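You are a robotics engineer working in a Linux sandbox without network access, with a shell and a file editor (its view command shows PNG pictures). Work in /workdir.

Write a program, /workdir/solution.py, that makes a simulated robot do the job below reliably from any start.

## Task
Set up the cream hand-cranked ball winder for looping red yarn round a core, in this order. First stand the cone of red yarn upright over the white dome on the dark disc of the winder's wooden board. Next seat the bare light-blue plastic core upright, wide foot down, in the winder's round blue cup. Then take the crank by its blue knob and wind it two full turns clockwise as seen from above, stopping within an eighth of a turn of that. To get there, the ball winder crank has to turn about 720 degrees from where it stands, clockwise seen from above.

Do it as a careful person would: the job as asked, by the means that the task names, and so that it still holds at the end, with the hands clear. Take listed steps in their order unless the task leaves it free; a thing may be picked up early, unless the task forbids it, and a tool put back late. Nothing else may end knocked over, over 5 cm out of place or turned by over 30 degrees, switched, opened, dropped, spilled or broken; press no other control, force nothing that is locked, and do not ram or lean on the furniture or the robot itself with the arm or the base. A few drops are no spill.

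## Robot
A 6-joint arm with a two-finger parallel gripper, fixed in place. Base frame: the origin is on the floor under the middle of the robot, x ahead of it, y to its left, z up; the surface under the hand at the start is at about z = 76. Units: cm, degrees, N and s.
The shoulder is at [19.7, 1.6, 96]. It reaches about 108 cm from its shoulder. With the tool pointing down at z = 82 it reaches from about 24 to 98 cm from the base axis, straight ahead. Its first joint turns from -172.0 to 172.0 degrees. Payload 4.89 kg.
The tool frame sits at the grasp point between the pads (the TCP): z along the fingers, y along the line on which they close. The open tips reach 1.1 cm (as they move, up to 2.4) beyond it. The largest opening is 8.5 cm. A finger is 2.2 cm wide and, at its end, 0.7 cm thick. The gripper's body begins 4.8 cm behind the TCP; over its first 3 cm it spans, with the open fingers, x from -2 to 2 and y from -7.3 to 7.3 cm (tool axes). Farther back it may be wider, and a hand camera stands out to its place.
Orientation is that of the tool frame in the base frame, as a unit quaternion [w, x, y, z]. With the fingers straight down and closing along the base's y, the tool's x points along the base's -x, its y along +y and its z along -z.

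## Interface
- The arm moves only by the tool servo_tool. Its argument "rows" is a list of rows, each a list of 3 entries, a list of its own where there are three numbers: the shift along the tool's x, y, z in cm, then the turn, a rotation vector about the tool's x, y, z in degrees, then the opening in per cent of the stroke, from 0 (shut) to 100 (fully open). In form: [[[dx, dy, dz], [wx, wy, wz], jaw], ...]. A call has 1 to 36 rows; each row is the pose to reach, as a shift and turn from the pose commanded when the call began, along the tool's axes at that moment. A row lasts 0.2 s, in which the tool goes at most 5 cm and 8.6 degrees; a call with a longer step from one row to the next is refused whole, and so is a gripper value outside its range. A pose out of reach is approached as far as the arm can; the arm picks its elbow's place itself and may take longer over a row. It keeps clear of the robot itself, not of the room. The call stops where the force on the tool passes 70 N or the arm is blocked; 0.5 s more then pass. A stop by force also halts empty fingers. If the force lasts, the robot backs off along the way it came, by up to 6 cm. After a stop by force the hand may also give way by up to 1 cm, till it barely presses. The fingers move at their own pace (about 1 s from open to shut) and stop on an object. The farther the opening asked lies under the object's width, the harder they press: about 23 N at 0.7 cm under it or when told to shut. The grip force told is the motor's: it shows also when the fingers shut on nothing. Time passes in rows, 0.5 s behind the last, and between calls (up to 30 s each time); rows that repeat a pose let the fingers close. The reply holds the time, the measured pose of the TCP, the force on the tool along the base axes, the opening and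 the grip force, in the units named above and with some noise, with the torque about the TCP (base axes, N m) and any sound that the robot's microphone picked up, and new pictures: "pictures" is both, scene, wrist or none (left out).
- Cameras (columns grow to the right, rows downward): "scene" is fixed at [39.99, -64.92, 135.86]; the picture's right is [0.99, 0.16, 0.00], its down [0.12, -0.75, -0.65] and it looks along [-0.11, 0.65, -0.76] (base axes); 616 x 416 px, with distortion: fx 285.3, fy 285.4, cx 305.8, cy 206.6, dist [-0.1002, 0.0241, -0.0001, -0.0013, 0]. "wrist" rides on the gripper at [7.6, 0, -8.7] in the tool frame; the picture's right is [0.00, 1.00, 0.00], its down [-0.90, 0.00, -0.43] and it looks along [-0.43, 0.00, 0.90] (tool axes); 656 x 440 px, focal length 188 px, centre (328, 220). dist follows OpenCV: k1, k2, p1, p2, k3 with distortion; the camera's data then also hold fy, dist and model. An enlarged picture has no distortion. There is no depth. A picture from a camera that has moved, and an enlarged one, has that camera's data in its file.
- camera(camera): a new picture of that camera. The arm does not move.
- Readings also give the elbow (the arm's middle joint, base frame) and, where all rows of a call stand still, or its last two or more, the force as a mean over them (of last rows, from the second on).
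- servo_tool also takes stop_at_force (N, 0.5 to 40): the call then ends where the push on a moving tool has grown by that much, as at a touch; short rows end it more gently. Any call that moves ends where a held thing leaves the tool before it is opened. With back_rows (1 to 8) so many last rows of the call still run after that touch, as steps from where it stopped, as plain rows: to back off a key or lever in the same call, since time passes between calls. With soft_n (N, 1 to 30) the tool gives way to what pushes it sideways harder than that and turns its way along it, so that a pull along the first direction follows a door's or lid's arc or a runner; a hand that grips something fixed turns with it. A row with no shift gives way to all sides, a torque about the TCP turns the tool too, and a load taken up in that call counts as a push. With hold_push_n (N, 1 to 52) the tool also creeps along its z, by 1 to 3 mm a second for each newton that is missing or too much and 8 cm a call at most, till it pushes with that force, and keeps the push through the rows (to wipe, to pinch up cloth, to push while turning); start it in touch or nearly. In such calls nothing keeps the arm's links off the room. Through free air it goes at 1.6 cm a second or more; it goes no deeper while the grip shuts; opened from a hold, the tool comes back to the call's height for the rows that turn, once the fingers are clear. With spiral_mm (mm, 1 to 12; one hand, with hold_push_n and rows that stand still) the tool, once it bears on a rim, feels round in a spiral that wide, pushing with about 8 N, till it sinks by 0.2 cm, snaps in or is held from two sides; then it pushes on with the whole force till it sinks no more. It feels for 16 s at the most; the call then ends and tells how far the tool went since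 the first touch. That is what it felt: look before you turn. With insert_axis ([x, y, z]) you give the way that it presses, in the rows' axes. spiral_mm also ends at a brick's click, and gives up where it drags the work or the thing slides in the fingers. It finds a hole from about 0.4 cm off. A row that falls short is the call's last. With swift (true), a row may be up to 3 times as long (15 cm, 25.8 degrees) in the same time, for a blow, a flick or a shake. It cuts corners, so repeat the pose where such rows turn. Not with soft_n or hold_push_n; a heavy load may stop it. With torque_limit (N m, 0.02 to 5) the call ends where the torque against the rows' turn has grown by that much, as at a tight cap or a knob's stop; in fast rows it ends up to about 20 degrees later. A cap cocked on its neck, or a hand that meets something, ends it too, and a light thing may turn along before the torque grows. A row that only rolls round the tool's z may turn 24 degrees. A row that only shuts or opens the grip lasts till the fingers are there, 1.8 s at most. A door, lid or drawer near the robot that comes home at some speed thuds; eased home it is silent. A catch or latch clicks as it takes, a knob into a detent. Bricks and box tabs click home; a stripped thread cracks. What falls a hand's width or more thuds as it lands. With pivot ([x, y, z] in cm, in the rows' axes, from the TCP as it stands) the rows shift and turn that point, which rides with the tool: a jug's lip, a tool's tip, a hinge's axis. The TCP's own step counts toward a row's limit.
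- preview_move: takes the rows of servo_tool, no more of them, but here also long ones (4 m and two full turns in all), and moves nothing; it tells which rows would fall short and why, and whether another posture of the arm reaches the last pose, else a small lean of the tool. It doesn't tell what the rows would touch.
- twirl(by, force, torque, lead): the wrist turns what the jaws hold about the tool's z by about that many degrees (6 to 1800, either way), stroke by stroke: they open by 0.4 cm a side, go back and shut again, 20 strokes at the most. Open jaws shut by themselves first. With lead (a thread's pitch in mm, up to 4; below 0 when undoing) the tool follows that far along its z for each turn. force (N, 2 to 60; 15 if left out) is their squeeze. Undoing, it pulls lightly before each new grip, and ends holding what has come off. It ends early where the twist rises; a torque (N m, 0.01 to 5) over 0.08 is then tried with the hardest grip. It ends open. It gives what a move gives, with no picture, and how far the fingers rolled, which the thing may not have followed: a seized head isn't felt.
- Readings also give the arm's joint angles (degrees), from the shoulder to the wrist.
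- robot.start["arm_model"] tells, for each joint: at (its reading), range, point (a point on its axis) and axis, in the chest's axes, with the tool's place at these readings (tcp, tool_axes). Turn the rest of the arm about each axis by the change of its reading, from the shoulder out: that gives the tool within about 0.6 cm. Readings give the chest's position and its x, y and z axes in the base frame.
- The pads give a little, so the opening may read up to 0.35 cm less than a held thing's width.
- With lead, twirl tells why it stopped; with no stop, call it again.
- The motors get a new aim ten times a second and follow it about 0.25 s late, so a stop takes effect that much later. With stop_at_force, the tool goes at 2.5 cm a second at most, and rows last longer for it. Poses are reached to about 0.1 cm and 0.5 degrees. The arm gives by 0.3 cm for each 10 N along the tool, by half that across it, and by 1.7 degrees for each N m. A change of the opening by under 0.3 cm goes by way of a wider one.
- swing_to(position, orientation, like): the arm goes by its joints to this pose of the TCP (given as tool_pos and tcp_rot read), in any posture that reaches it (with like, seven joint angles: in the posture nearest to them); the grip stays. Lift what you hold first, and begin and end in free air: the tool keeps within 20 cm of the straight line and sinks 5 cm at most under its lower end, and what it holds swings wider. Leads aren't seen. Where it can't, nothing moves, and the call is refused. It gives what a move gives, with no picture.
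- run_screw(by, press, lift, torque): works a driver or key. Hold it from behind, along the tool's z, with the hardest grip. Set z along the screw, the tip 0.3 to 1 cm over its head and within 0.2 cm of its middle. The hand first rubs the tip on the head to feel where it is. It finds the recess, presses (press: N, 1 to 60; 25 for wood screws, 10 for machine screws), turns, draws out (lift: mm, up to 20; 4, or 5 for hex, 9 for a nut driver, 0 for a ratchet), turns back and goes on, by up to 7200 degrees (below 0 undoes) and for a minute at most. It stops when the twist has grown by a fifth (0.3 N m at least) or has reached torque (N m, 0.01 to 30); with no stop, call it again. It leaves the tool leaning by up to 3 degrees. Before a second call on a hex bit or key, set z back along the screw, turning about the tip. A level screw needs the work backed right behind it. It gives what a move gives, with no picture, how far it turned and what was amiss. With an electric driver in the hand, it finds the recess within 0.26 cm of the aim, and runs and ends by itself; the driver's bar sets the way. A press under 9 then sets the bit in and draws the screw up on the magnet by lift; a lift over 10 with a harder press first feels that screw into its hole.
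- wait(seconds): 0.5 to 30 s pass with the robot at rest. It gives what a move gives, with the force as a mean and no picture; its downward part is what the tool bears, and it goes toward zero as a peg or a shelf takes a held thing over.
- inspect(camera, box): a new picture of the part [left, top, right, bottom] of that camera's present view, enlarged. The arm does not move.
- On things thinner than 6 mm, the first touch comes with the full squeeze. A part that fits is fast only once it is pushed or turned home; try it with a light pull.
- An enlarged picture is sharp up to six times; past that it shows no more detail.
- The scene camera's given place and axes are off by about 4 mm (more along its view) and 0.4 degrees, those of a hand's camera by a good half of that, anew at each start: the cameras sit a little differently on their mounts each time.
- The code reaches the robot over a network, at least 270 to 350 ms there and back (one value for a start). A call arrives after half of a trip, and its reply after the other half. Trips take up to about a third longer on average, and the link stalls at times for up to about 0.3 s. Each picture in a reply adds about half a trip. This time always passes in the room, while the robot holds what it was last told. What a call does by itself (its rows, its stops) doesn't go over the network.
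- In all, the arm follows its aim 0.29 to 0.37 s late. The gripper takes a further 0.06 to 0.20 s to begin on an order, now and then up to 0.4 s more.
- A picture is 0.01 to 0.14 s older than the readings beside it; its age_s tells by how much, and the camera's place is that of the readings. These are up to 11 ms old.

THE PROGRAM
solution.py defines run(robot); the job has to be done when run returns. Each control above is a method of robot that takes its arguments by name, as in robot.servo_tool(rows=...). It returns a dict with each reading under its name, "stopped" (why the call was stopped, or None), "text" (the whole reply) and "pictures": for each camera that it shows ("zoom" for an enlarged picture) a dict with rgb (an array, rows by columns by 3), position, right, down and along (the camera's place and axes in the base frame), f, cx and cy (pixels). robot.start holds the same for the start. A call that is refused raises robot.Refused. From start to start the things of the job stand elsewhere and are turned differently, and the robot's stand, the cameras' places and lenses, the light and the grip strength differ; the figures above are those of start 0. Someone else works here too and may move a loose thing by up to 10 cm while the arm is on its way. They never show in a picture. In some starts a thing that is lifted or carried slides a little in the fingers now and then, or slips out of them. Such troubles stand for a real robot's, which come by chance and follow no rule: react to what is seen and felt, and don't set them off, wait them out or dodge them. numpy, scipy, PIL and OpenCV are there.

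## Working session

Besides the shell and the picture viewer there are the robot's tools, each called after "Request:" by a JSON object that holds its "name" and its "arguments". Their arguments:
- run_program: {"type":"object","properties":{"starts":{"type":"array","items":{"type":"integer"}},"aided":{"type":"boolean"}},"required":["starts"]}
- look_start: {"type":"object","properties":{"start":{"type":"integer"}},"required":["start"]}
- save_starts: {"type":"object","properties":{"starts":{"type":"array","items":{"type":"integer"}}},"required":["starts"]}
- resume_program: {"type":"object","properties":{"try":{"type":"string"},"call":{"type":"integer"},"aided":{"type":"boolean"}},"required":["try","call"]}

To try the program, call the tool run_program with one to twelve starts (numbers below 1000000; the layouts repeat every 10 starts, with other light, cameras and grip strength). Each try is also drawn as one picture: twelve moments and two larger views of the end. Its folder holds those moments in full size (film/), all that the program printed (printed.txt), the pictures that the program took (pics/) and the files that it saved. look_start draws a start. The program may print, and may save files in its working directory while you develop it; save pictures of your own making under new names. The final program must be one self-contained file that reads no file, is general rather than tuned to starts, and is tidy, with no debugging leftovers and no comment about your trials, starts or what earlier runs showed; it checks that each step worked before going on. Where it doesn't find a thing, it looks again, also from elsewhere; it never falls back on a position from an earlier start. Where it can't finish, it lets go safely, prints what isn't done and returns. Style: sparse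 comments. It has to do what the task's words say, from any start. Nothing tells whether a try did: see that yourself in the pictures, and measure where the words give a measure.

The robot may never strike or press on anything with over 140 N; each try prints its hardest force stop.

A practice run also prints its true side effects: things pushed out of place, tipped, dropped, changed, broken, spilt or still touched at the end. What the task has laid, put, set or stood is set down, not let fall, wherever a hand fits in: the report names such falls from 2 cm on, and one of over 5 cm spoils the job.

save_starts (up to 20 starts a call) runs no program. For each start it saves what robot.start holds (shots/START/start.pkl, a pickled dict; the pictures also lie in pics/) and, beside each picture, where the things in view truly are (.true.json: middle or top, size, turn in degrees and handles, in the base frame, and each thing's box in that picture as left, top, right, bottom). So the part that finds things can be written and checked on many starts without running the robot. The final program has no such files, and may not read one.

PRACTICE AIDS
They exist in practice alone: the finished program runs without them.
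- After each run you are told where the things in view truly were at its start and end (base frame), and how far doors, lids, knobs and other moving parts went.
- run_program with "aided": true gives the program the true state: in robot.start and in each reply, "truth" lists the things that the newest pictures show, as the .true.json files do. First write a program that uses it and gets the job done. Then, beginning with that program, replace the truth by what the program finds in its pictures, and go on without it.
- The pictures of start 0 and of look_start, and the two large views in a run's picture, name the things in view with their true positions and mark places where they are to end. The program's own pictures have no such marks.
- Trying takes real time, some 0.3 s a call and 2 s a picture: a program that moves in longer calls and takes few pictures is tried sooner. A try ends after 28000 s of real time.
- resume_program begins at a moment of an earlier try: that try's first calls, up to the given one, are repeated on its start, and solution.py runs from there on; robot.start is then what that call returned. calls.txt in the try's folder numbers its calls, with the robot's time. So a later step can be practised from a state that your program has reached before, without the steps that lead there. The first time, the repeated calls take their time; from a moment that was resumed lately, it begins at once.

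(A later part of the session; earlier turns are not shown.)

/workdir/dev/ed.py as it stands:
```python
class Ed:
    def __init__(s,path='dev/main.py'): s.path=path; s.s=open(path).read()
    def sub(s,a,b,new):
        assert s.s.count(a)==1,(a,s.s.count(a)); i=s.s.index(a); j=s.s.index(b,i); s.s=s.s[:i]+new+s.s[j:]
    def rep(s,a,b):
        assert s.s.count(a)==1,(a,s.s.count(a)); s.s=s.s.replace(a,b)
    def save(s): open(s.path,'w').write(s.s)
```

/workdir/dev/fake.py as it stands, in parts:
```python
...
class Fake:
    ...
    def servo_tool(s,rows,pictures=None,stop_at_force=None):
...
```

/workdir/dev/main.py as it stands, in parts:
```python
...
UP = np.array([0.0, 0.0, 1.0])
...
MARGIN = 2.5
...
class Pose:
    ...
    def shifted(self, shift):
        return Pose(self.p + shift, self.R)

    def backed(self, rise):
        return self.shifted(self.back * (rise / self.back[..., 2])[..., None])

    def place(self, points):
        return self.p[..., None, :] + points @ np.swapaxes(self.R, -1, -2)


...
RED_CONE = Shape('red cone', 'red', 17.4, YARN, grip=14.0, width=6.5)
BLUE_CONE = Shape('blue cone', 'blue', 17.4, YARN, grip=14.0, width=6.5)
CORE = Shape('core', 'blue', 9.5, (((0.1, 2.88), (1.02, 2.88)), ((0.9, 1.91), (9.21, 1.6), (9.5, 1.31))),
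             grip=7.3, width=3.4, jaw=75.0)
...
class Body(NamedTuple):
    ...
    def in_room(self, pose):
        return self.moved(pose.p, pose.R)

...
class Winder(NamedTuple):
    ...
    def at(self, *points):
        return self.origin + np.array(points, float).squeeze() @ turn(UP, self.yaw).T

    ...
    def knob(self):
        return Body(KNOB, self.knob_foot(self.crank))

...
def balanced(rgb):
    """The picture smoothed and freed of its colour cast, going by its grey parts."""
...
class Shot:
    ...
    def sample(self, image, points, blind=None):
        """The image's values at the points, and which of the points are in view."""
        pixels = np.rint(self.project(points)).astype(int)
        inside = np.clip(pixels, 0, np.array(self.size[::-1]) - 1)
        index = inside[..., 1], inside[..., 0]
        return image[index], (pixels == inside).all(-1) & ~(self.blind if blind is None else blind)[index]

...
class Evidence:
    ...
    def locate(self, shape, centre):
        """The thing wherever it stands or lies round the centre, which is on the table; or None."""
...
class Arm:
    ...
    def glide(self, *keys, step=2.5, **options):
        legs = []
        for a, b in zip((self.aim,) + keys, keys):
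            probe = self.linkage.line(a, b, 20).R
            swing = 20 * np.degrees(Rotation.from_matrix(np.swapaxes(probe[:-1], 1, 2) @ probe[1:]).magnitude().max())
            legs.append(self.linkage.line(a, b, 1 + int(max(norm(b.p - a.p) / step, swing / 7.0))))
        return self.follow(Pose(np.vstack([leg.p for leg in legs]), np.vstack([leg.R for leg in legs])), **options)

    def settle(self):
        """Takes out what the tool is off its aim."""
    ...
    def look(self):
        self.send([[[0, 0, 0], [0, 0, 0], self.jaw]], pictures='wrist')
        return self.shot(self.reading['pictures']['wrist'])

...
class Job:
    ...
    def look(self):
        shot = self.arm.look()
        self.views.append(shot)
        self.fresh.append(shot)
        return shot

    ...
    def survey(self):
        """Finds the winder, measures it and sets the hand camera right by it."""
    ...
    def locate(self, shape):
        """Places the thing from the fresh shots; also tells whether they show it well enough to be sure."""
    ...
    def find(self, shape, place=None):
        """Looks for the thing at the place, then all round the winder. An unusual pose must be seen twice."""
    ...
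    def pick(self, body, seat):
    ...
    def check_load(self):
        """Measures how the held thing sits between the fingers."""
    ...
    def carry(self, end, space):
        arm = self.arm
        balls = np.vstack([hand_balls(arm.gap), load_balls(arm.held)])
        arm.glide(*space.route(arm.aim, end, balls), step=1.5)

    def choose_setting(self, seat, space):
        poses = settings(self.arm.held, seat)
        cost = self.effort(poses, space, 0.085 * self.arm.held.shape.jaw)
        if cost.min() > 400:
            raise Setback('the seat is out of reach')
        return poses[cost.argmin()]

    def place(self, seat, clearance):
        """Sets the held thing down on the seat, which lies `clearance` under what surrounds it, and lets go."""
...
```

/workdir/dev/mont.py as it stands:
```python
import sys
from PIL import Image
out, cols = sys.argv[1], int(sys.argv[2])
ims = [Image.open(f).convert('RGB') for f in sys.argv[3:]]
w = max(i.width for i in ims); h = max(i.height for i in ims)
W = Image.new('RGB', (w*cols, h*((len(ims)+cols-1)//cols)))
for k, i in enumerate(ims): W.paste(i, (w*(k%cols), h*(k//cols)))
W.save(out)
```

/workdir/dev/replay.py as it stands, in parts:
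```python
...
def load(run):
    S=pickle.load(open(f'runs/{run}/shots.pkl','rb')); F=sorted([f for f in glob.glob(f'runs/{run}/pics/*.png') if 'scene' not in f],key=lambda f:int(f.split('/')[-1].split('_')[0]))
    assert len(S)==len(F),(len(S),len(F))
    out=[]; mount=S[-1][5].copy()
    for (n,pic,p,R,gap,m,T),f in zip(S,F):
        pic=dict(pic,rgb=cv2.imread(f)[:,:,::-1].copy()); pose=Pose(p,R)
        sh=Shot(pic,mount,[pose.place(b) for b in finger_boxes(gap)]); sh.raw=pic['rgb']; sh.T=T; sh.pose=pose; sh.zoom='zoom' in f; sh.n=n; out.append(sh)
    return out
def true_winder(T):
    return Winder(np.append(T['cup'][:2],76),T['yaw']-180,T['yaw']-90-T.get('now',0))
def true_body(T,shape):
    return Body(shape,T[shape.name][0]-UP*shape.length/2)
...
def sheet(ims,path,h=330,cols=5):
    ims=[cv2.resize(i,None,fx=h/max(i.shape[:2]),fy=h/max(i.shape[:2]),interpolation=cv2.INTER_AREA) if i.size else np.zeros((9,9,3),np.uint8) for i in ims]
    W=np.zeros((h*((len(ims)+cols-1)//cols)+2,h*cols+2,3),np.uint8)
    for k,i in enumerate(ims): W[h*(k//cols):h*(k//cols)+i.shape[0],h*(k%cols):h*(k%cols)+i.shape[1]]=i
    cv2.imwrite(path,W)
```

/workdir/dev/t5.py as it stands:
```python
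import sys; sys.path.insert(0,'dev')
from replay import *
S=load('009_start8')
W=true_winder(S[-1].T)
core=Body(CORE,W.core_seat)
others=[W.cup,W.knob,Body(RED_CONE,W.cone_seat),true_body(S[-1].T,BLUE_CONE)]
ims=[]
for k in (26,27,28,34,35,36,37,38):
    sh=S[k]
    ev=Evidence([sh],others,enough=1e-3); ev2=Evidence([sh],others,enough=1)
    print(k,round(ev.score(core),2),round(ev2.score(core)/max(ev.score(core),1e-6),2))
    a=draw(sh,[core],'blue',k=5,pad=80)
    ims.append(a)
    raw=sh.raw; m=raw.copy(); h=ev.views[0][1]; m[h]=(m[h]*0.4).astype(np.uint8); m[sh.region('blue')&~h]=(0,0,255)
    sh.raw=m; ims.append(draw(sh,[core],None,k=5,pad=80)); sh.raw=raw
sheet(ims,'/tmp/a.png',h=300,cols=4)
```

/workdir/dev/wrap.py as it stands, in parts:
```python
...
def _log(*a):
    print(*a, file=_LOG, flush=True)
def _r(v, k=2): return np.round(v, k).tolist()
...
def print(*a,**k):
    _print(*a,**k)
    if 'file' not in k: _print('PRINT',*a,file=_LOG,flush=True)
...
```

View /tmp/a.png

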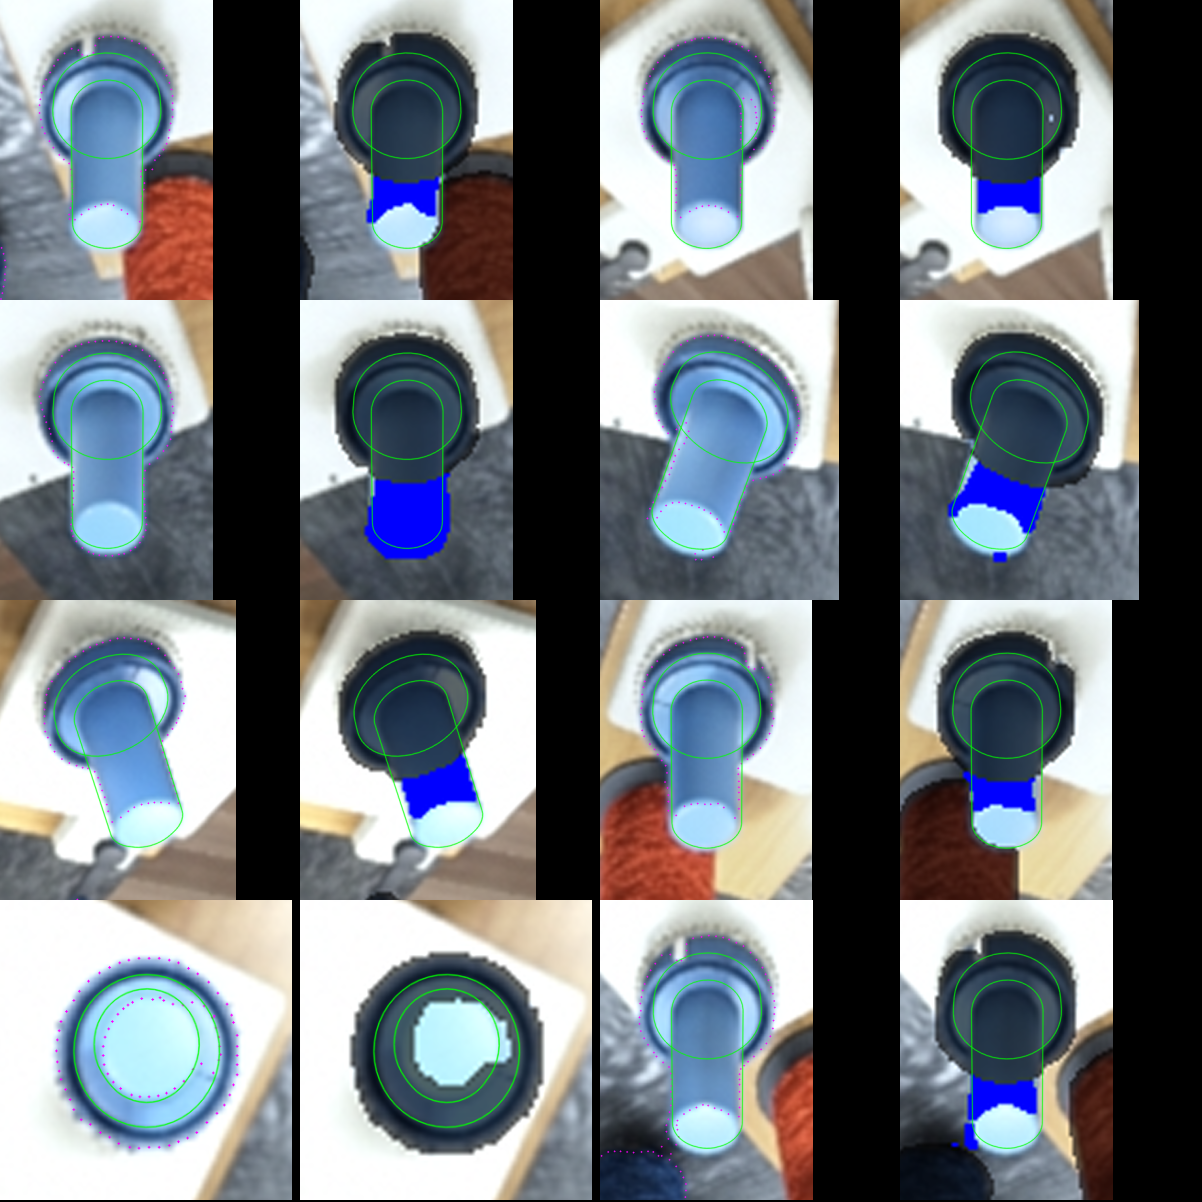

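```bash
cd /workdir; cat > dev/t6.py <<'E'
import sys; sys.path.insert(0,'dev')
from replay import *
for run in ('009_start8','009_start1','009_start13','009_start15','008_start7'):
    S=load(run); W=true_winder(S[-1].T)
    print(run)
    for sh in S[-4:]+S[1:6:2]:
        T=sh.T
        c=true_body(T,CORE)
        pts={'top':c.foot+9.5*UP,'case':W.at((-7,3,4)),'knob':true_winder(T).knob.foot+3.1*UP}
        bal=balanced(sh.raw); out=[]
        for n,p in pts.items():
            v,ok=sh.sample(sh.raw,p); b,_=sh.sample(bal,p)
            if ok: out.append(f'{n} {v.tolist()} {np.round(b).astype(int).tolist()} {int(sh.sample(sh.mask["blue"],p)[0])}')
        print('  ',' | '.join(out))
E
python3 dev/t6.py
```

```text
009_start8
   top [218, 255, 255] [228, 254, 245] 0 | case [255, 255, 255] [267, 254, 244] 0 | knob [146, 190, 244] [156, 190, 233] 1
   top [171, 222, 254] [183, 221, 238] 0 | case [247, 255, 255] [263, 254, 239] 0 | knob [114, 163, 219] [122, 163, 205] 1
   top [194, 247, 255] [206, 247, 242] 0 | case [255, 255, 255] [270, 255, 242] 0 | knob [136, 187, 244] [143, 186, 231] 1
   top [200, 243, 255] [211, 243, 243] 0 | case [254, 254, 254] [268, 254, 243] 0 | knob [132, 183, 240] [139, 182, 229] 1
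   top [176, 242, 255] [186, 242, 243] 0 | case [255, 254, 254] [268, 254, 243] 0 | knob [111, 164, 227] [120, 164, 217] 1
   top [210, 253, 255] [225, 253, 238] 0 | case [255, 255, 255] [274, 255, 238] 0 | knob [120, 176, 238] [130, 176, 223] 1
   top [216, 255, 255] [220, 248, 243] 0 | case [255, 255, 255] [268, 254, 244] 0 | knob [138, 190, 246] [146, 190, 236] 1
009_start1
   case [243, 233, 225] [238, 235, 229] 0 | knob [124, 149, 187] [121, 150, 189] 1
   top [166, 211, 235] [164, 212, 236] 1 | case [248, 238, 229] [245, 239, 229] 0
   top [113, 158, 202] [110, 160, 208] 1 | case [225, 213, 195] [218, 215, 201] 0 | knob [90, 127, 173] [88, 129, 178] 1
   top [175, 196, 214] [168, 196, 221] 0 | case [234, 225, 220] [225, 226, 228] 0 | knob [110, 133, 169] [106, 134, 176] 1
   top [187, 226, 248] [185, 231, 258] 1 | case [255, 255, 254] [246, 256, 260] 0 | knob [127, 156, 197] [124, 158, 203] 1
   case [237, 229, 221] [229, 229, 227] 0 | knob [70, 92, 123] [69, 94, 128] 1
   case [254, 244, 234] [254, 246, 234] 0 | knob [97, 135, 182] [97, 136, 181] 1
009_start13
   case [230, 227, 221] [233, 227, 219] 0 | knob [112, 146, 183] [113, 146, 181] 1
   top [144, 200, 235] [148, 200, 229] 1 | case [242, 240, 234] [248, 240, 229] 0
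   top [184, 216, 239] [179, 215, 243] 1 | case [247, 245, 239] [243, 245, 244] 0 | knob [114, 146, 188] [114, 145, 188] 1
   top [158, 205, 235] [159, 204, 234] 1 | case [243, 240, 234] [244, 240, 234] 0 | knob [102, 142, 190] [102, 141, 189] 1
   top [170, 211, 238] [167, 211, 246] 1 | case [243, 242, 235] [236, 241, 244] 0 | knob [99, 140, 190] [98, 140, 196] 1
   top [173, 205, 226] [172, 204, 226] 0 | case [233, 230, 224] [233, 230, 227] 0 | knob [89, 121, 160] [88, 120, 161] 1
   top [181, 222, 249] [180, 222, 249] 1 | case [254, 255, 250] [253, 255, 250] 0 | knob [137, 170, 209] [137, 171, 210] 1
009_start15
   case [229, 223, 215] [228, 222, 217] 0 | knob [107, 136, 173] [107, 135, 174] 1
   top [125, 177, 211] [125, 175, 212] 1 | case [227, 222, 213] [227, 221, 214] 0
   top [161, 187, 207] [155, 186, 217] 1 | case [221, 217, 210] [212, 214, 219] 0 | knob [103, 131, 164] [100, 129, 170] 1
   top [140, 186, 217] [136, 184, 225] 1 | case [232, 228, 217] [226, 226, 225] 0 | knob [90, 126, 168] [87, 124, 173] 1
   top [146, 190, 217] [146, 190, 226] 1 | case [230, 223, 218] [223, 222, 227] 0 | knob [93, 129, 171] [91, 129, 178] 1
   case [237, 232, 221] [232, 230, 225] 0 | knob [79, 106, 139] [78, 105, 142] 1
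   case [224, 218, 208] [215, 216, 217] 0 | knob [102, 131, 165] [104, 135, 177] 1
008_start7
   case [239, 231, 221] [236, 231, 226] 0 | knob [113, 143, 179] [112, 143, 183] 1
   top [140, 194, 230] [140, 194, 231] 1 | case [255, 248, 235] [255, 246, 235] 0
   top [170, 199, 222] [163, 198, 234] 1 | case [241, 233, 224] [232, 233, 237] 0 | knob [100, 126, 161] [101, 130, 172] 1
   top [139, 183, 214] [135, 182, 222] 1 | case [238, 231, 219] [230, 229, 227] 0 | knob [95, 130, 169] [91, 129, 175] 1
   top [149, 194, 225] [147, 193, 233] 1 | case [248, 239, 231] [240, 238, 239] 0 | knob [101, 138, 180] [99, 138, 187] 1
   case [244, 236, 224] [235, 234, 233] 0 | knob [95, 116, 145] [91, 115, 150] 1
   top [157, 193, 220] [150, 192, 232] 1 | case [242, 232, 218] [231, 231, 229] 0 | knob [103, 131, 168] [103, 135, 181] 1
```

```bash
cd /workdir; python3 - <<'E'
import sys; sys.path.insert(0,'dev')
from ed import Ed
e=Ed()
e.rep("""        self.contrast = {'red'""","""        bleached = (picture['rgb'][..., 2] > 247) & (b - r > 14)
        self.contrast = {'red'""")
e.rep("""'blue': (b - r > 0.09 * total) & (b - g > 0.25 * (b - r)),""","""'blue': (b - r > 0.09 * total) & (b - g > 0.25 * (b - r)) | bleached,""")
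e.rep("""'cream': ~dark & (low > 140)""","""'cream': ~dark & ~bleached & (low > 140)""")
e.save()
E
python3 dev/t5.py; cat dev/t1.py | head -40; cat dev/fake.py | head -120
```

```text
26 0.96 0.26
27 0.84 0.28
28 0.77 0.27
34 0.91 0.31
35 0.73 0.33
36 0.86 0.27
37 0.0 0.0
38 0.83 0.28
import sys,time,pickle; sys.path.insert(0,'dev')
from main import *
import truth
for n in range(40):
    s=pickle.load(open(f'shots/{n}/start.pkl','rb')); t=truth.parse(truth.things(n))
    pose=Pose(np.array(s['tool_pos']),Rotation.from_quat(np.roll(s['tcp_rot'],-1)).as_matrix())
    g=s['finger_gap']/2
    blind=[pose.place(b*[1,sg,1]) for sg in (1,-1) for b in (corners((-1.5,1.5),(g-.3,g+2),(-3,2.6)),corners((-2.2,2.2),(g-1,8),(-8,-2)),corners((-3,3),(0,5),(-9,-5)))]
    sc=Shot(s['pictures']['scene']); wr=Shot(s['pictures']['wrist'],blind=blind)
    out=[]
    t0=time.time()
    for sh in ([sc,wr],[sc],[wr]):
        w=spot_winder(sh)
        out.append(None if w is None else (np.round(w.origin[:2]-t['cup'][:2],1).tolist(), round(wrap(w.yaw+180-t['yaw']))))
    print(n,out,round(time.time()-t0,1))
"""Kinematic stand-in robot with a flat-colour renderer, to shake out code paths offline."""
import sys,pickle,time,os; sys.path.insert(0,'dev')
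import numpy as np, cv2
from scipy.spatial.transform import Rotation
import main as M, truth
class Refused(Exception): pass
class Fake:
    Refused=Refused
    def __init__(s,n,hook=None):
        st=pickle.load(open(f'shots/{n}/start.pkl','rb')); t={}
        for k in range(n%10,40,10): truth.parse(truth.things(k),t)
        s.t=t; s.w=M.Winder(np.append(t['cup'][:2],76),t['yaw']-180,t['yaw']-90); s.c0=s.w.crank
        s.b={sh:M.Body(sh,np.append(t[k][:2],76)) for sh,k in ((M.RED_CONE,'red'),(M.BLUE_CONE,'blue'),(M.CORE,'core'))}
        s.pose=M.Pose(np.array(st['tool_pos']),Rotation.from_quat(np.roll(st['tcp_rot'],-1)).as_matrix()); s.gap=8.5; s.held=None; s.knob=False; s.clock=0; s.hook=hook
        s.L=M.Linkage(st); s.start=dict(st); s.start['pictures']=dict(st['pictures'],wrist=s.pic()); s.start['truth']=s.truth()
    def truth(s):
        T=[dict(name='ball winder chuck',top=s.w.core_seat,yaw=s.t['yaw']),dict(name='ball winder cone seat',top=s.w.cone_seat),dict(name='ball winder crank',handles=[s.w.knob.centre],now=s.c0-s.w.crank)]
        for sh,b in s.b.items(): T.append(dict(name='ball winder core' if sh==M.CORE else 'small yarn cone',centre=b.centre,tilt=round(b.tilt),yaw=s.t['yaw']+(20 if sh==M.RED_CONE else 0)))
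        return T
    def pic(s,box=None):
        R=s.pose.R; al=R@M.unit(np.array([-.43,0,.9])); p=dict(position=s.pose.p+R@[7.6,0,-8.7],right=R[:,1],down=np.cross(al,R[:,1]),along=al,f=188.,cx=328.,cy=220.)
        W,H=656,440
        if box:
            k=min(656/(box[2]-box[0]),440/(box[3]-box[1])); p.update(f=188*k,cx=(328-box[0])*k,cy=(220-box[1])*k); W,H=int((box[2]-box[0])*k),int((box[3]-box[1])*k)
        im=np.full((H,W,3),100,np.uint8); p['rgb']=im; sh=M.Shot(p); so=s.w.solids()
        blue=(85,115,160)
        items=[([so[0]],(215,185,125)),([so[5]],(90,90,90)),([so[6]],(235,232,225)),([so[1]],(235,232,225)),([so[2]],(235,232,225)),([so[4]],blue)]
        bs=sorted([s.w.knob,*s.b.values()],key=lambda b:-M.norm(b.centre-p['position']))
        items+=[(b.outline(),(200,70,40) if b.shape==M.RED_CONE else blue) for b in bs]
        for parts,col in items:
            for h in sh.hulls(parts): cv2.fillConvexPoly(im,h,col,cv2.LINE_8,3)
        im[sh.cover([s.pose.place(b) for b in M.finger_boxes(s.gap+.6)])]=25
        return p
    def reply(s,stopped=None,pictures=None):
        r=dict(stopped=stopped,text='',clock=round(s.clock,1),tool_pos=s.pose.p.tolist(),tcp_rot=np.roll(Rotation.from_matrix(s.pose.R).as_quat(),1).tolist(),finger_gap=s.gap,grasp_force=0,wrist_force=[0,0,0],truth=s.truth())
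        if pictures: r['pictures']={'wrist':s.pic()}
        return r
    def floor(s,b):
        for seat in (s.w.cone_seat,s.w.core_seat):
            if M.norm((b.foot-seat)[:2])<.5: return seat[2]
        return 76
    def servo_tool(s,rows,pictures=None,stop_at_force=None):
        assert 0<len(rows)<=36
        p0=s.pose
        for d,w,j in rows:
            n=M.Pose(p0.p+p0.R@d,p0.R@Rotation.from_rotvec(w,degrees=True).as_matrix()); s.clock+=.2
            assert M.norm(n.p-s.pose.p)<=5 and np.degrees(Rotation.from_matrix(n.R.T@s.pose.R).magnitude())<=8.6
            assert abs(s.L.roll(n)-s.L.roll(s.pose))<30
            s.pose=n
            if j>0: s.gap=.085*j; s.held=None; s.knob=False
            elif not s.held and not s.knob:
                s.gap=0
                for sh,b in s.b.items():
                    if M.norm(b.foot+b.axis*sh.grip-n.p)<2: s.held=b.in_tool(n); s.gap=sh.width
                if M.norm(s.w.knob.centre-n.p)<2: s.knob=True; s.gap=2.3
            if s.knob:
                a=n.p-s.w.at((-7.2,11.5,0)); s.w=s.w._replace(crank=s.w.crank+M.wrap(np.degrees(np.arctan2(a[1],a[0]))-s.w.crank))
            if s.held:
                b=s.b[s.held.shape]=s.held.in_room(n)
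                if stop_at_force and b.foot[2]<s.floor(b): return s.reply('the force on the tool changed by as much as was asked')
            if s.hook and s.hook(s): s.held=None; s.gap=0; return s.reply('the held thing left the tool')
        return s.reply(None,pictures)
    def inspect(s,camera,box): return dict(s.reply(),pictures={'zoom':s.pic(box)})
    def wait(s,seconds): return s.reply()
def lying(shape,xy,az):
    r0,r1=(4.29,3.1) if shape.length>12 else (2.88,1.6)
    ax=M.unit(M.heading(az)-M.UP*(r0-r1)/(15 if shape.length>12 else 8.2)); b=M.Body(shape,np.append(xy,0)-ax*shape.length/2,ax)
    return b.moved(M.UP*(76-np.vstack(b.outline())[:,2].min()))
def go(n,hook=None):
    g={}; src=open('dev/main.py').read()+open('dev/wrap.py').read().replace("'log.txt'","'/tmp/log.txt'").replace("'shots.pkl'","'/tmp/shots.pkl'")
    exec(compile(src,'sol','exec'),g); f=Fake(n,hook); t=time.time(); g['run'](f)
    print(n,'cone',np.round(f.b[M.RED_CONE].foot-f.w.cone_seat,2),'core',np.round(f.b[M.CORE].foot-f.w.core_seat,2),'crank',round(f.c0-f.w.crank),'clock',round(f.clock),'cpu',round(time.time()-t))
if __name__=='__main__':
    for n in sys.argv[1:]: go(int(n))
```

View /tmp/a.png

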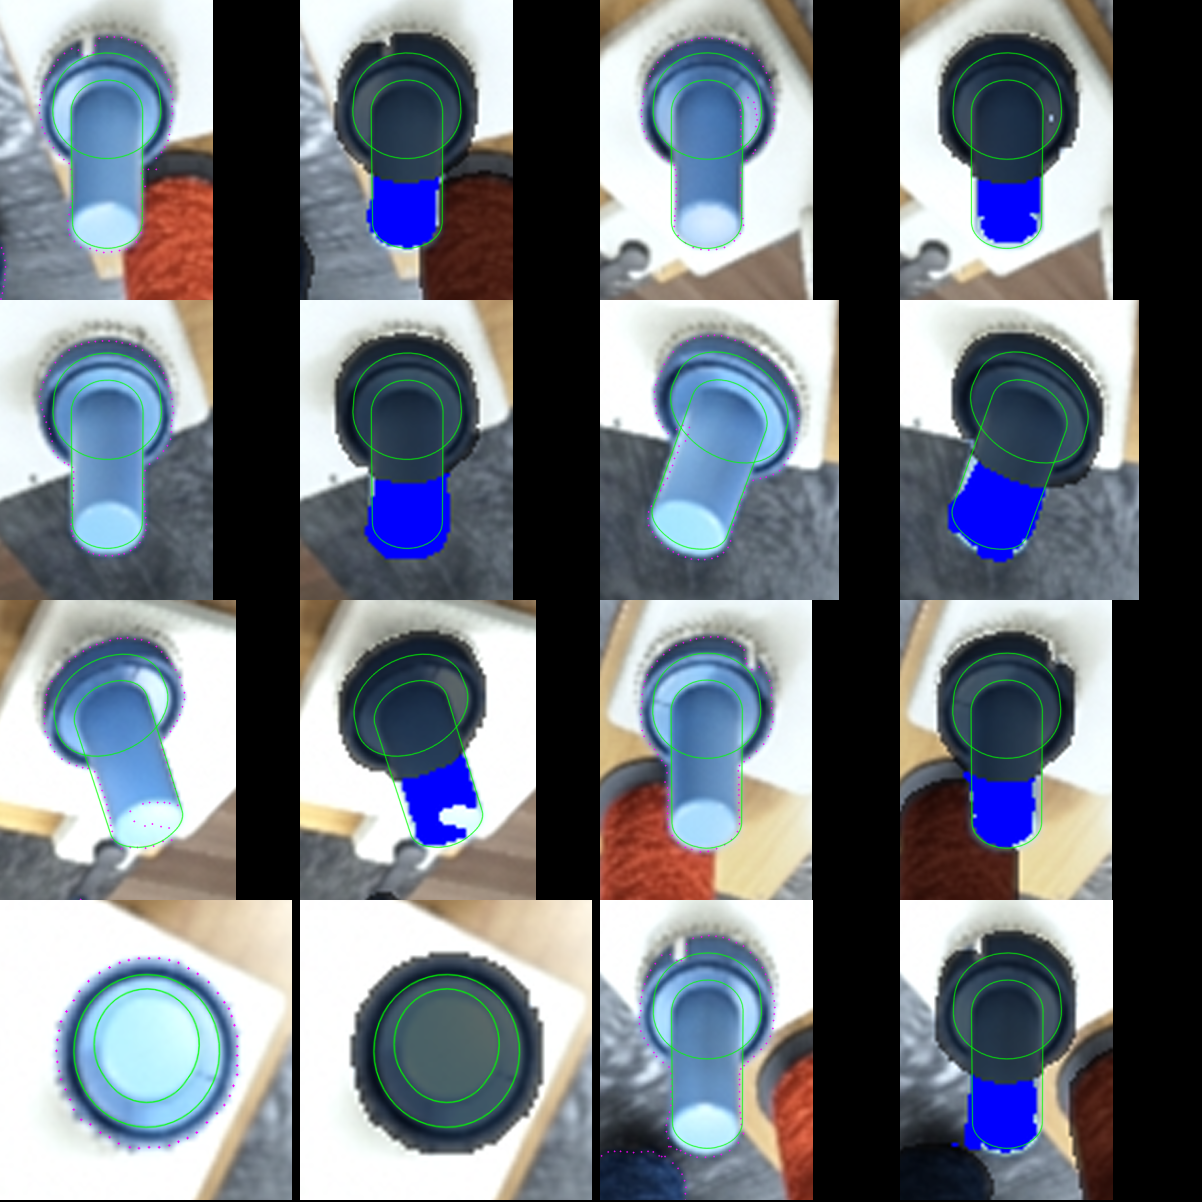

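```bash
cd /workdir; cat > dev/t7.py <<'E'
import sys,pickle; sys.path.insert(0,'dev')
from replay import *
res=[]
for n in range(40):
    s=pickle.load(open(f'shots/{n}/start.pkl','rb'))
    for cam in ('scene','wrist'):
        rgb=s['pictures'][cam]['rgb']; r,g,b=cv2.split(balanced(rgb)); total=r+g+b+15
        old=(b-r>0.09*total)&(b-g>0.25*(b-r)); bl=(rgb[...,2]>247)&(b-r>14)&~old
        bl=ndimage.binary_opening(bl,np.ones((3,3)))
        im=rgb.copy(); im[bl]=(255,0,255)
        res.append((int(bl.sum()),n,cam,im[:,:,::-1]))
res.sort(key=lambda t:-t[0]); print([t[:3] for t in res[:14]])
sheet([t[3] for t in res[:6]],'/tmp/a.png',h=420,cols=3)
E
python3 dev/t7.py
```

```text
[(3572, 3, 'scene'), (2865, 12, 'wrist'), (2789, 25, 'wrist'), (2648, 10, 'scene'), (2240, 4, 'scene'), (1935, 23, 'wrist'), (1822, 18, 'wrist'), (1805, 19, 'wrist'), (1383, 21, 'wrist'), (1082, 14, 'wrist'), (930, 20, 'scene'), (570, 36, 'scene'), (444, 14, 'scene'), (279, 13, 'wrist')]
```

View /tmp/a.png

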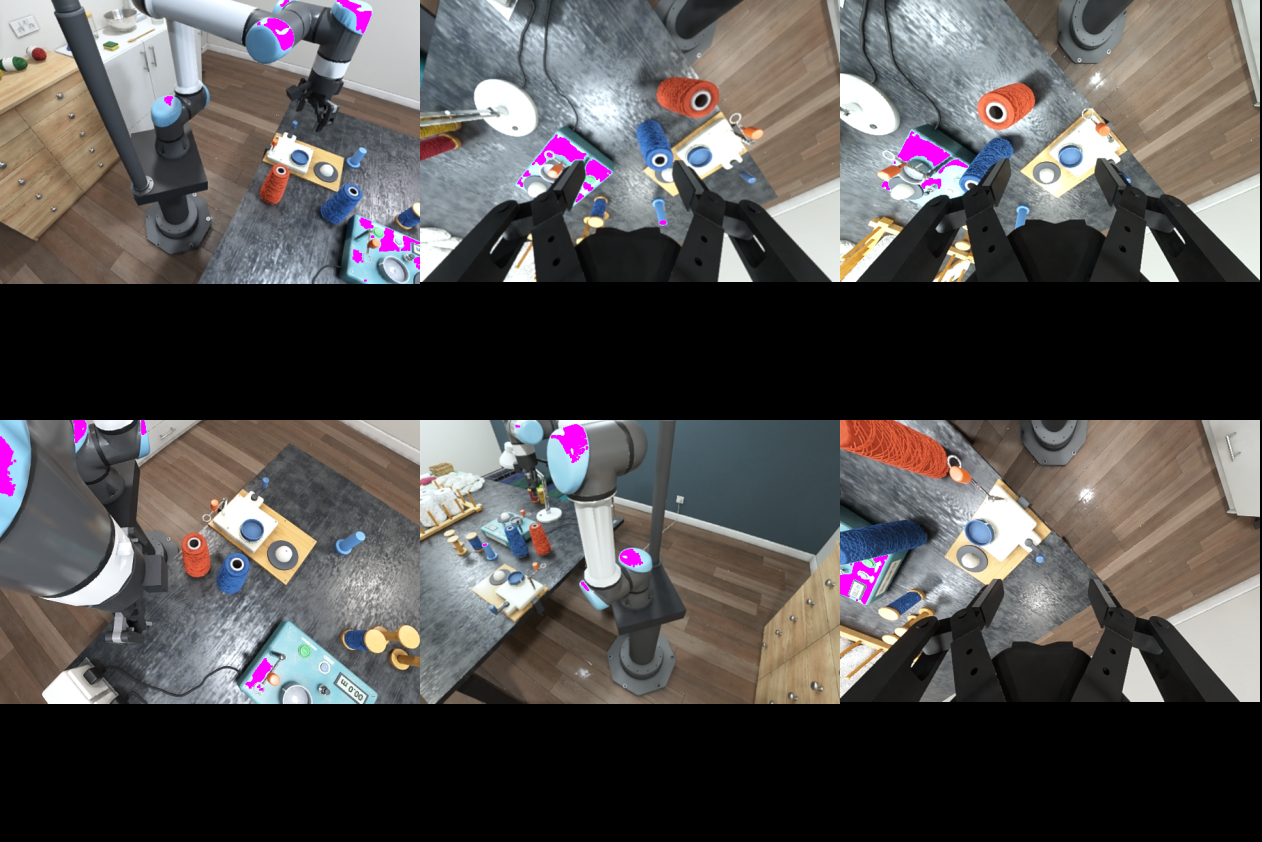

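```bash
cd /workdir; python3 - <<'E'
import sys; sys.path.insert(0,'dev')
from ed import Ed
e=Ed()
e.rep("""        bleached = (picture['rgb'][..., 2] > 247) & (b - r > 14)
""","""        bluish = b - g > 0.25 * (b - r)
        blue = bluish & (b - r > 0.09 * total)
        blue |= adjoining((picture['rgb'][..., 2] > 240) & (b - r > 14) & ~blue, blue)
""")
e.rep("""'blue': (b - r > 0.09 * total) & (b - g > 0.25 * (b - r)) | bleached,""","""'blue': blue,""")
e.rep("""'cream': ~dark & ~bleached & (low > 140)""","""'cream': ~dark & (low > 140)""")
e.rep("""'blue': (b - r > 0.045 * total) & (b - g > 0.25 * (b - r))}""","""'blue': bluish & (b - r > 0.045 * total)}""")
e.rep('''def balanced(rgb):''','''def adjoining(patches, mask):
    """Those of the patches that border on the mask along a good part of their rim."""
    labels, count = ndimage.label(patches)
    rims = ndimage.maximum_filter(labels, 5)[~patches]
    share = np.bincount(rims, mask[~patches], count + 1) / np.maximum(np.bincount(rims, minlength=count + 1), 1)
    return patches & (share > 0.3)[labels]


def balanced(rgb):''')
e.rep("""        blue |= adjoining(""","""        # Overexposure bleaches blue plastic where it faces the light.
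        blue |= adjoining(""")
e.save()
E
python3 dev/t5.py; cp /tmp/a.png /tmp/b.png
sed -i 's/bl=(rgb\[...,2\]>247)&(b-r>14)&~old/bl=Shot(s["pictures"][cam]).mask["blue"]\&~old/' dev/t7.py; python3 dev/t7.py; python3 dev/mont.py /tmp/c.png 2 /tmp/a.png /tmp/b.png
```

```text
26 0.97 0.26
27 0.86 0.28
28 0.77 0.27
34 0.91 0.31
35 0.51 0.33
36 0.87 0.27
37 0.0 0.0
38 0.82 0.28
[(2120, 3, 'scene'), (1819, 10, 'scene'), (901, 4, 'scene'), (776, 20, 'scene'), (741, 36, 'scene'), (550, 14, 'scene'), (393, 17, 'scene'), (164, 22, 'wrist'), (73, 21, 'wrist'), (71, 12, 'wrist'), (68, 39, 'wrist'), (55, 32, 'wrist'), (53, 13, 'wrist'), (46, 5, 'scene')]
```

View /tmp/a.png

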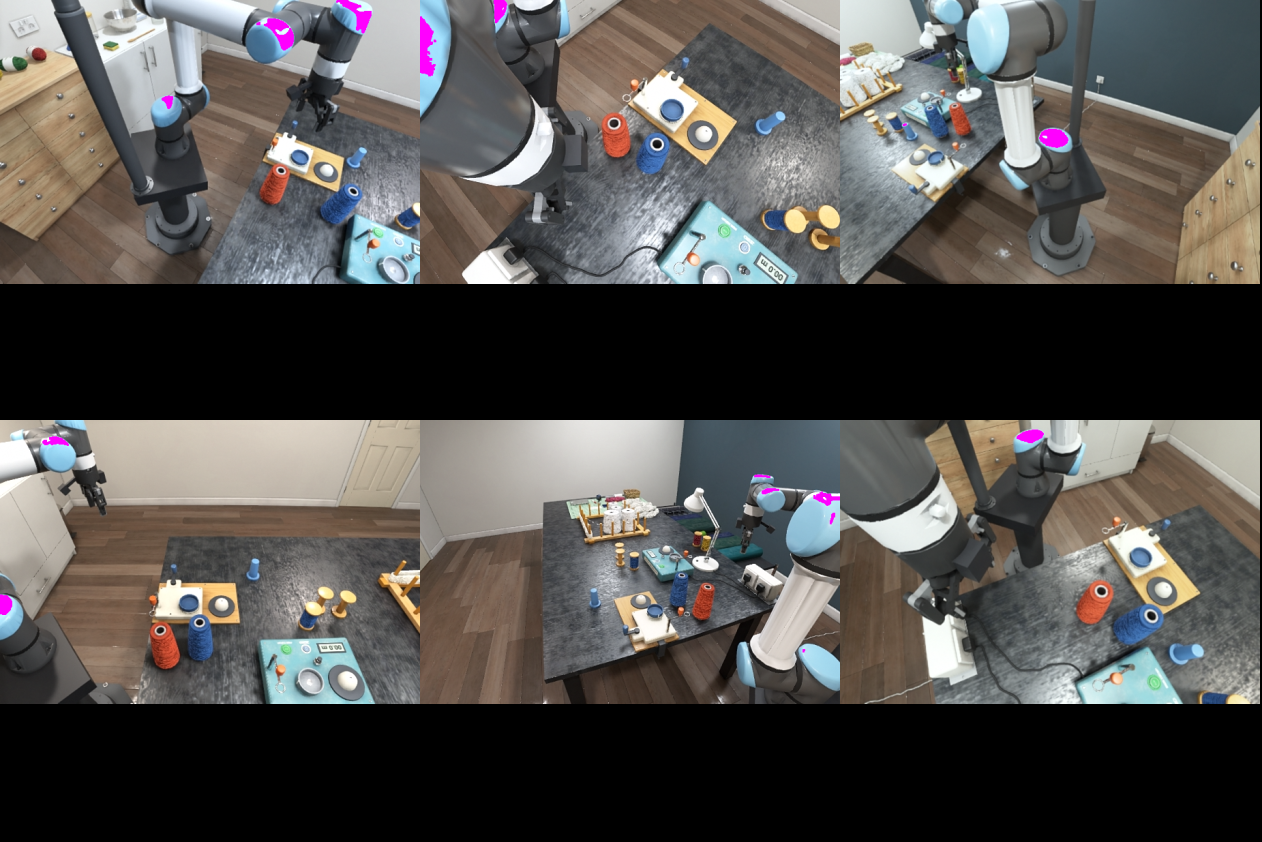

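```bash
cd /workdir; cat > dev/exp1.py <<'E'

def _run(robot):
    job=Job(robot); job.survey(); arm=job.arm
    for shape in (BLUE_CONE, RED_CONE, CORE): job.locate(shape)
    seat=job.winder.core_seat
    job.pick(job.find(CORE),seat)
    space=job.space(); arm.glide(arm.aim.backed(MARGIN), step=0.8); job.check_load()
    for off,az in ((0.25,0),(0.4,90),(0.55,180),(0.7,270),(0.7,0),(1.0,45)):
        setting=job.choose_setting(seat,space)
        job.carry(setting.shifted(4*UP),space); job.check_load()
        setting=job.choose_setting(seat,space).shifted(setting.R[:,0]*off*np.cos(np.radians(az))+setting.R[:,1]*off*np.sin(np.radians(az)))
        arm.glide(setting.shifted(2.2*UP),step=0.6); arm.settle()
        t=not arm.glide(setting.shifted(-1.2*UP),step=0.3,stop_at_force=4)
        arm.look()
        _log('OFF',off,az,'touched',t,'foot',_r(arm.held.in_room(arm.pose).foot-seat),'true',_r(_T['core'][0]-_T['cup']-4.75*UP),_T['core'][1],arm.reading['wrist_force'],arm.reading['moment'])
        if arm.held.in_room(arm.pose).foot[2]-seat[2]>0.8:
            r=arm.reading=robot.servo_tool(rows=[[[0,0,0],[0,0,0],0]]*3,hold_push_n=8,spiral_mm=10,insert_axis=(-UP@arm.aim.R).tolist(),pictures='wrist')
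            arm.aim=arm.pose
            _log(r['text'][:700]); _log('STOP',r['stopped'])
            _log('   after','foot',_r(arm.held.in_room(arm.pose).foot-seat),'true',_r(_T['core'][0]-_T['cup']-4.75*UP),_T['core'][1],arm.reading['wrist_force'],arm.reading['moment'])
        arm.glide(arm.aim.shifted(4*UP),step=0.8)
    job.place(seat,1.5)
E
cat dev/main.py dev/wrap.py dev/exp1.py > solution.py
```

```text
(no output)
```

Request:
{"name": "run_program", "arguments": {"starts": [0], "aided": true}}

```text
start 0: the program ran to its end; ended at 281 s after 93 calls; force stops 0; side effects: none; picture: runs/010_start0/film.png
truly, at the start (base frame, cm): small yarn cone middle [38.2, -30.7, 84.7], turned -135.0 degrees; ball winder cone seat top [66.1, -29.3, 77.8], turned 135.0 degrees; ball winder core middle [88.9, -27.5, 80.7], turned 82.0 degrees; ball winder chuck top [56.0, -22.1, 81.4], turned 135.0 degrees; ball winder crank middle [61.5, -6.3, 82.3], turned to 0.0 degrees (shut 0.0, open 360.0); spool winder plug middle [10.2, -60.8, 82.8], turned 135.0 degrees; small yarn cone middle [47.9, -36.6, 84.7], turned 135.0 degrees; desk lamp plug middle [17.0, -67.6, 82.8], turned 135.0 degrees; spool winder cord middle [28.6, -63.2, 76.6]; spool winder guide arm middle [54.4, -59.4, 89.0], turned to 0.0 degrees (shut 0.0, open 75.0); desk lamp cord middle [25.5, -70.7, 76.7]; ball winder guide arm middle [45.9, -16.3, 86.8], turned to 0.0 degrees (shut 0.0, open 75.0)
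truly, at the end (base frame, cm): small yarn cone middle [38.2, -30.7, 84.7], turned -135.0 degrees; ball winder cone seat top [66.1, -29.3, 77.8], turned 135.0 degrees; ball winder core middle [56.0, -22.2, 86.1], turned 70.0 degrees; ball winder chuck top [56.0, -22.1, 81.4], turned 135.0 degrees; ball winder crank middle [60.0, -5.5, 82.3], turned to -29.2 degrees (shut 0.0, open 360.0); ball winder guide arm middle [45.9, -16.3, 86.8], turned to 0.0 degrees (shut 0.0, open 75.0); ball winder chuck middle [56.0, -22.1, 81.1], turned to -116.9 degrees (shut 0.0, open 360.0); small yarn cone middle [47.9, -36.6, 84.7], turned 135.0 degrees; spool winder guide arm middle [54.4, -59.4, 89.0], turned to 0.0 degrees (shut 0.0, open 75.0); spool winder run key middle [65.1, -58.0, 82.4], slid to -0.0 (shut 0.0, open 0.2)
truly, parts that move: ball winder crank turns from 0 (shut) to 360 (open) degrees: 0 at the start, -29.3 to 0 on the way, -29.2 at the end; spool winder guide arm turns from 0 (shut) to 75 (open) degrees: 0 at the start, 0 to 0 on the way, 0 at the end; ball winder guide arm turns from 0 (shut) to 75 (open) degrees: 0 at the start, 0 to 0 on the way, 0 at the end; ball winder chuck turns from 0 (shut) to 360 (open) degrees: 0 at the start, -117 to 0.1 on the way, -116.9 at the end; spool winder run key slides from 0 (shut) to 2 (open) mm: -0 at the start, -0 to -0 on the way, -0 at the end; spool winder chuck turns from 0 (shut) to 360 (open) degrees: -0 at the start, -0 to -0 on the way, -0 at the end; counter zero key slides from 0 (shut) to 2 (open) mm: -0 at the start, -0 to -0 on the way, -0 at the end
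```

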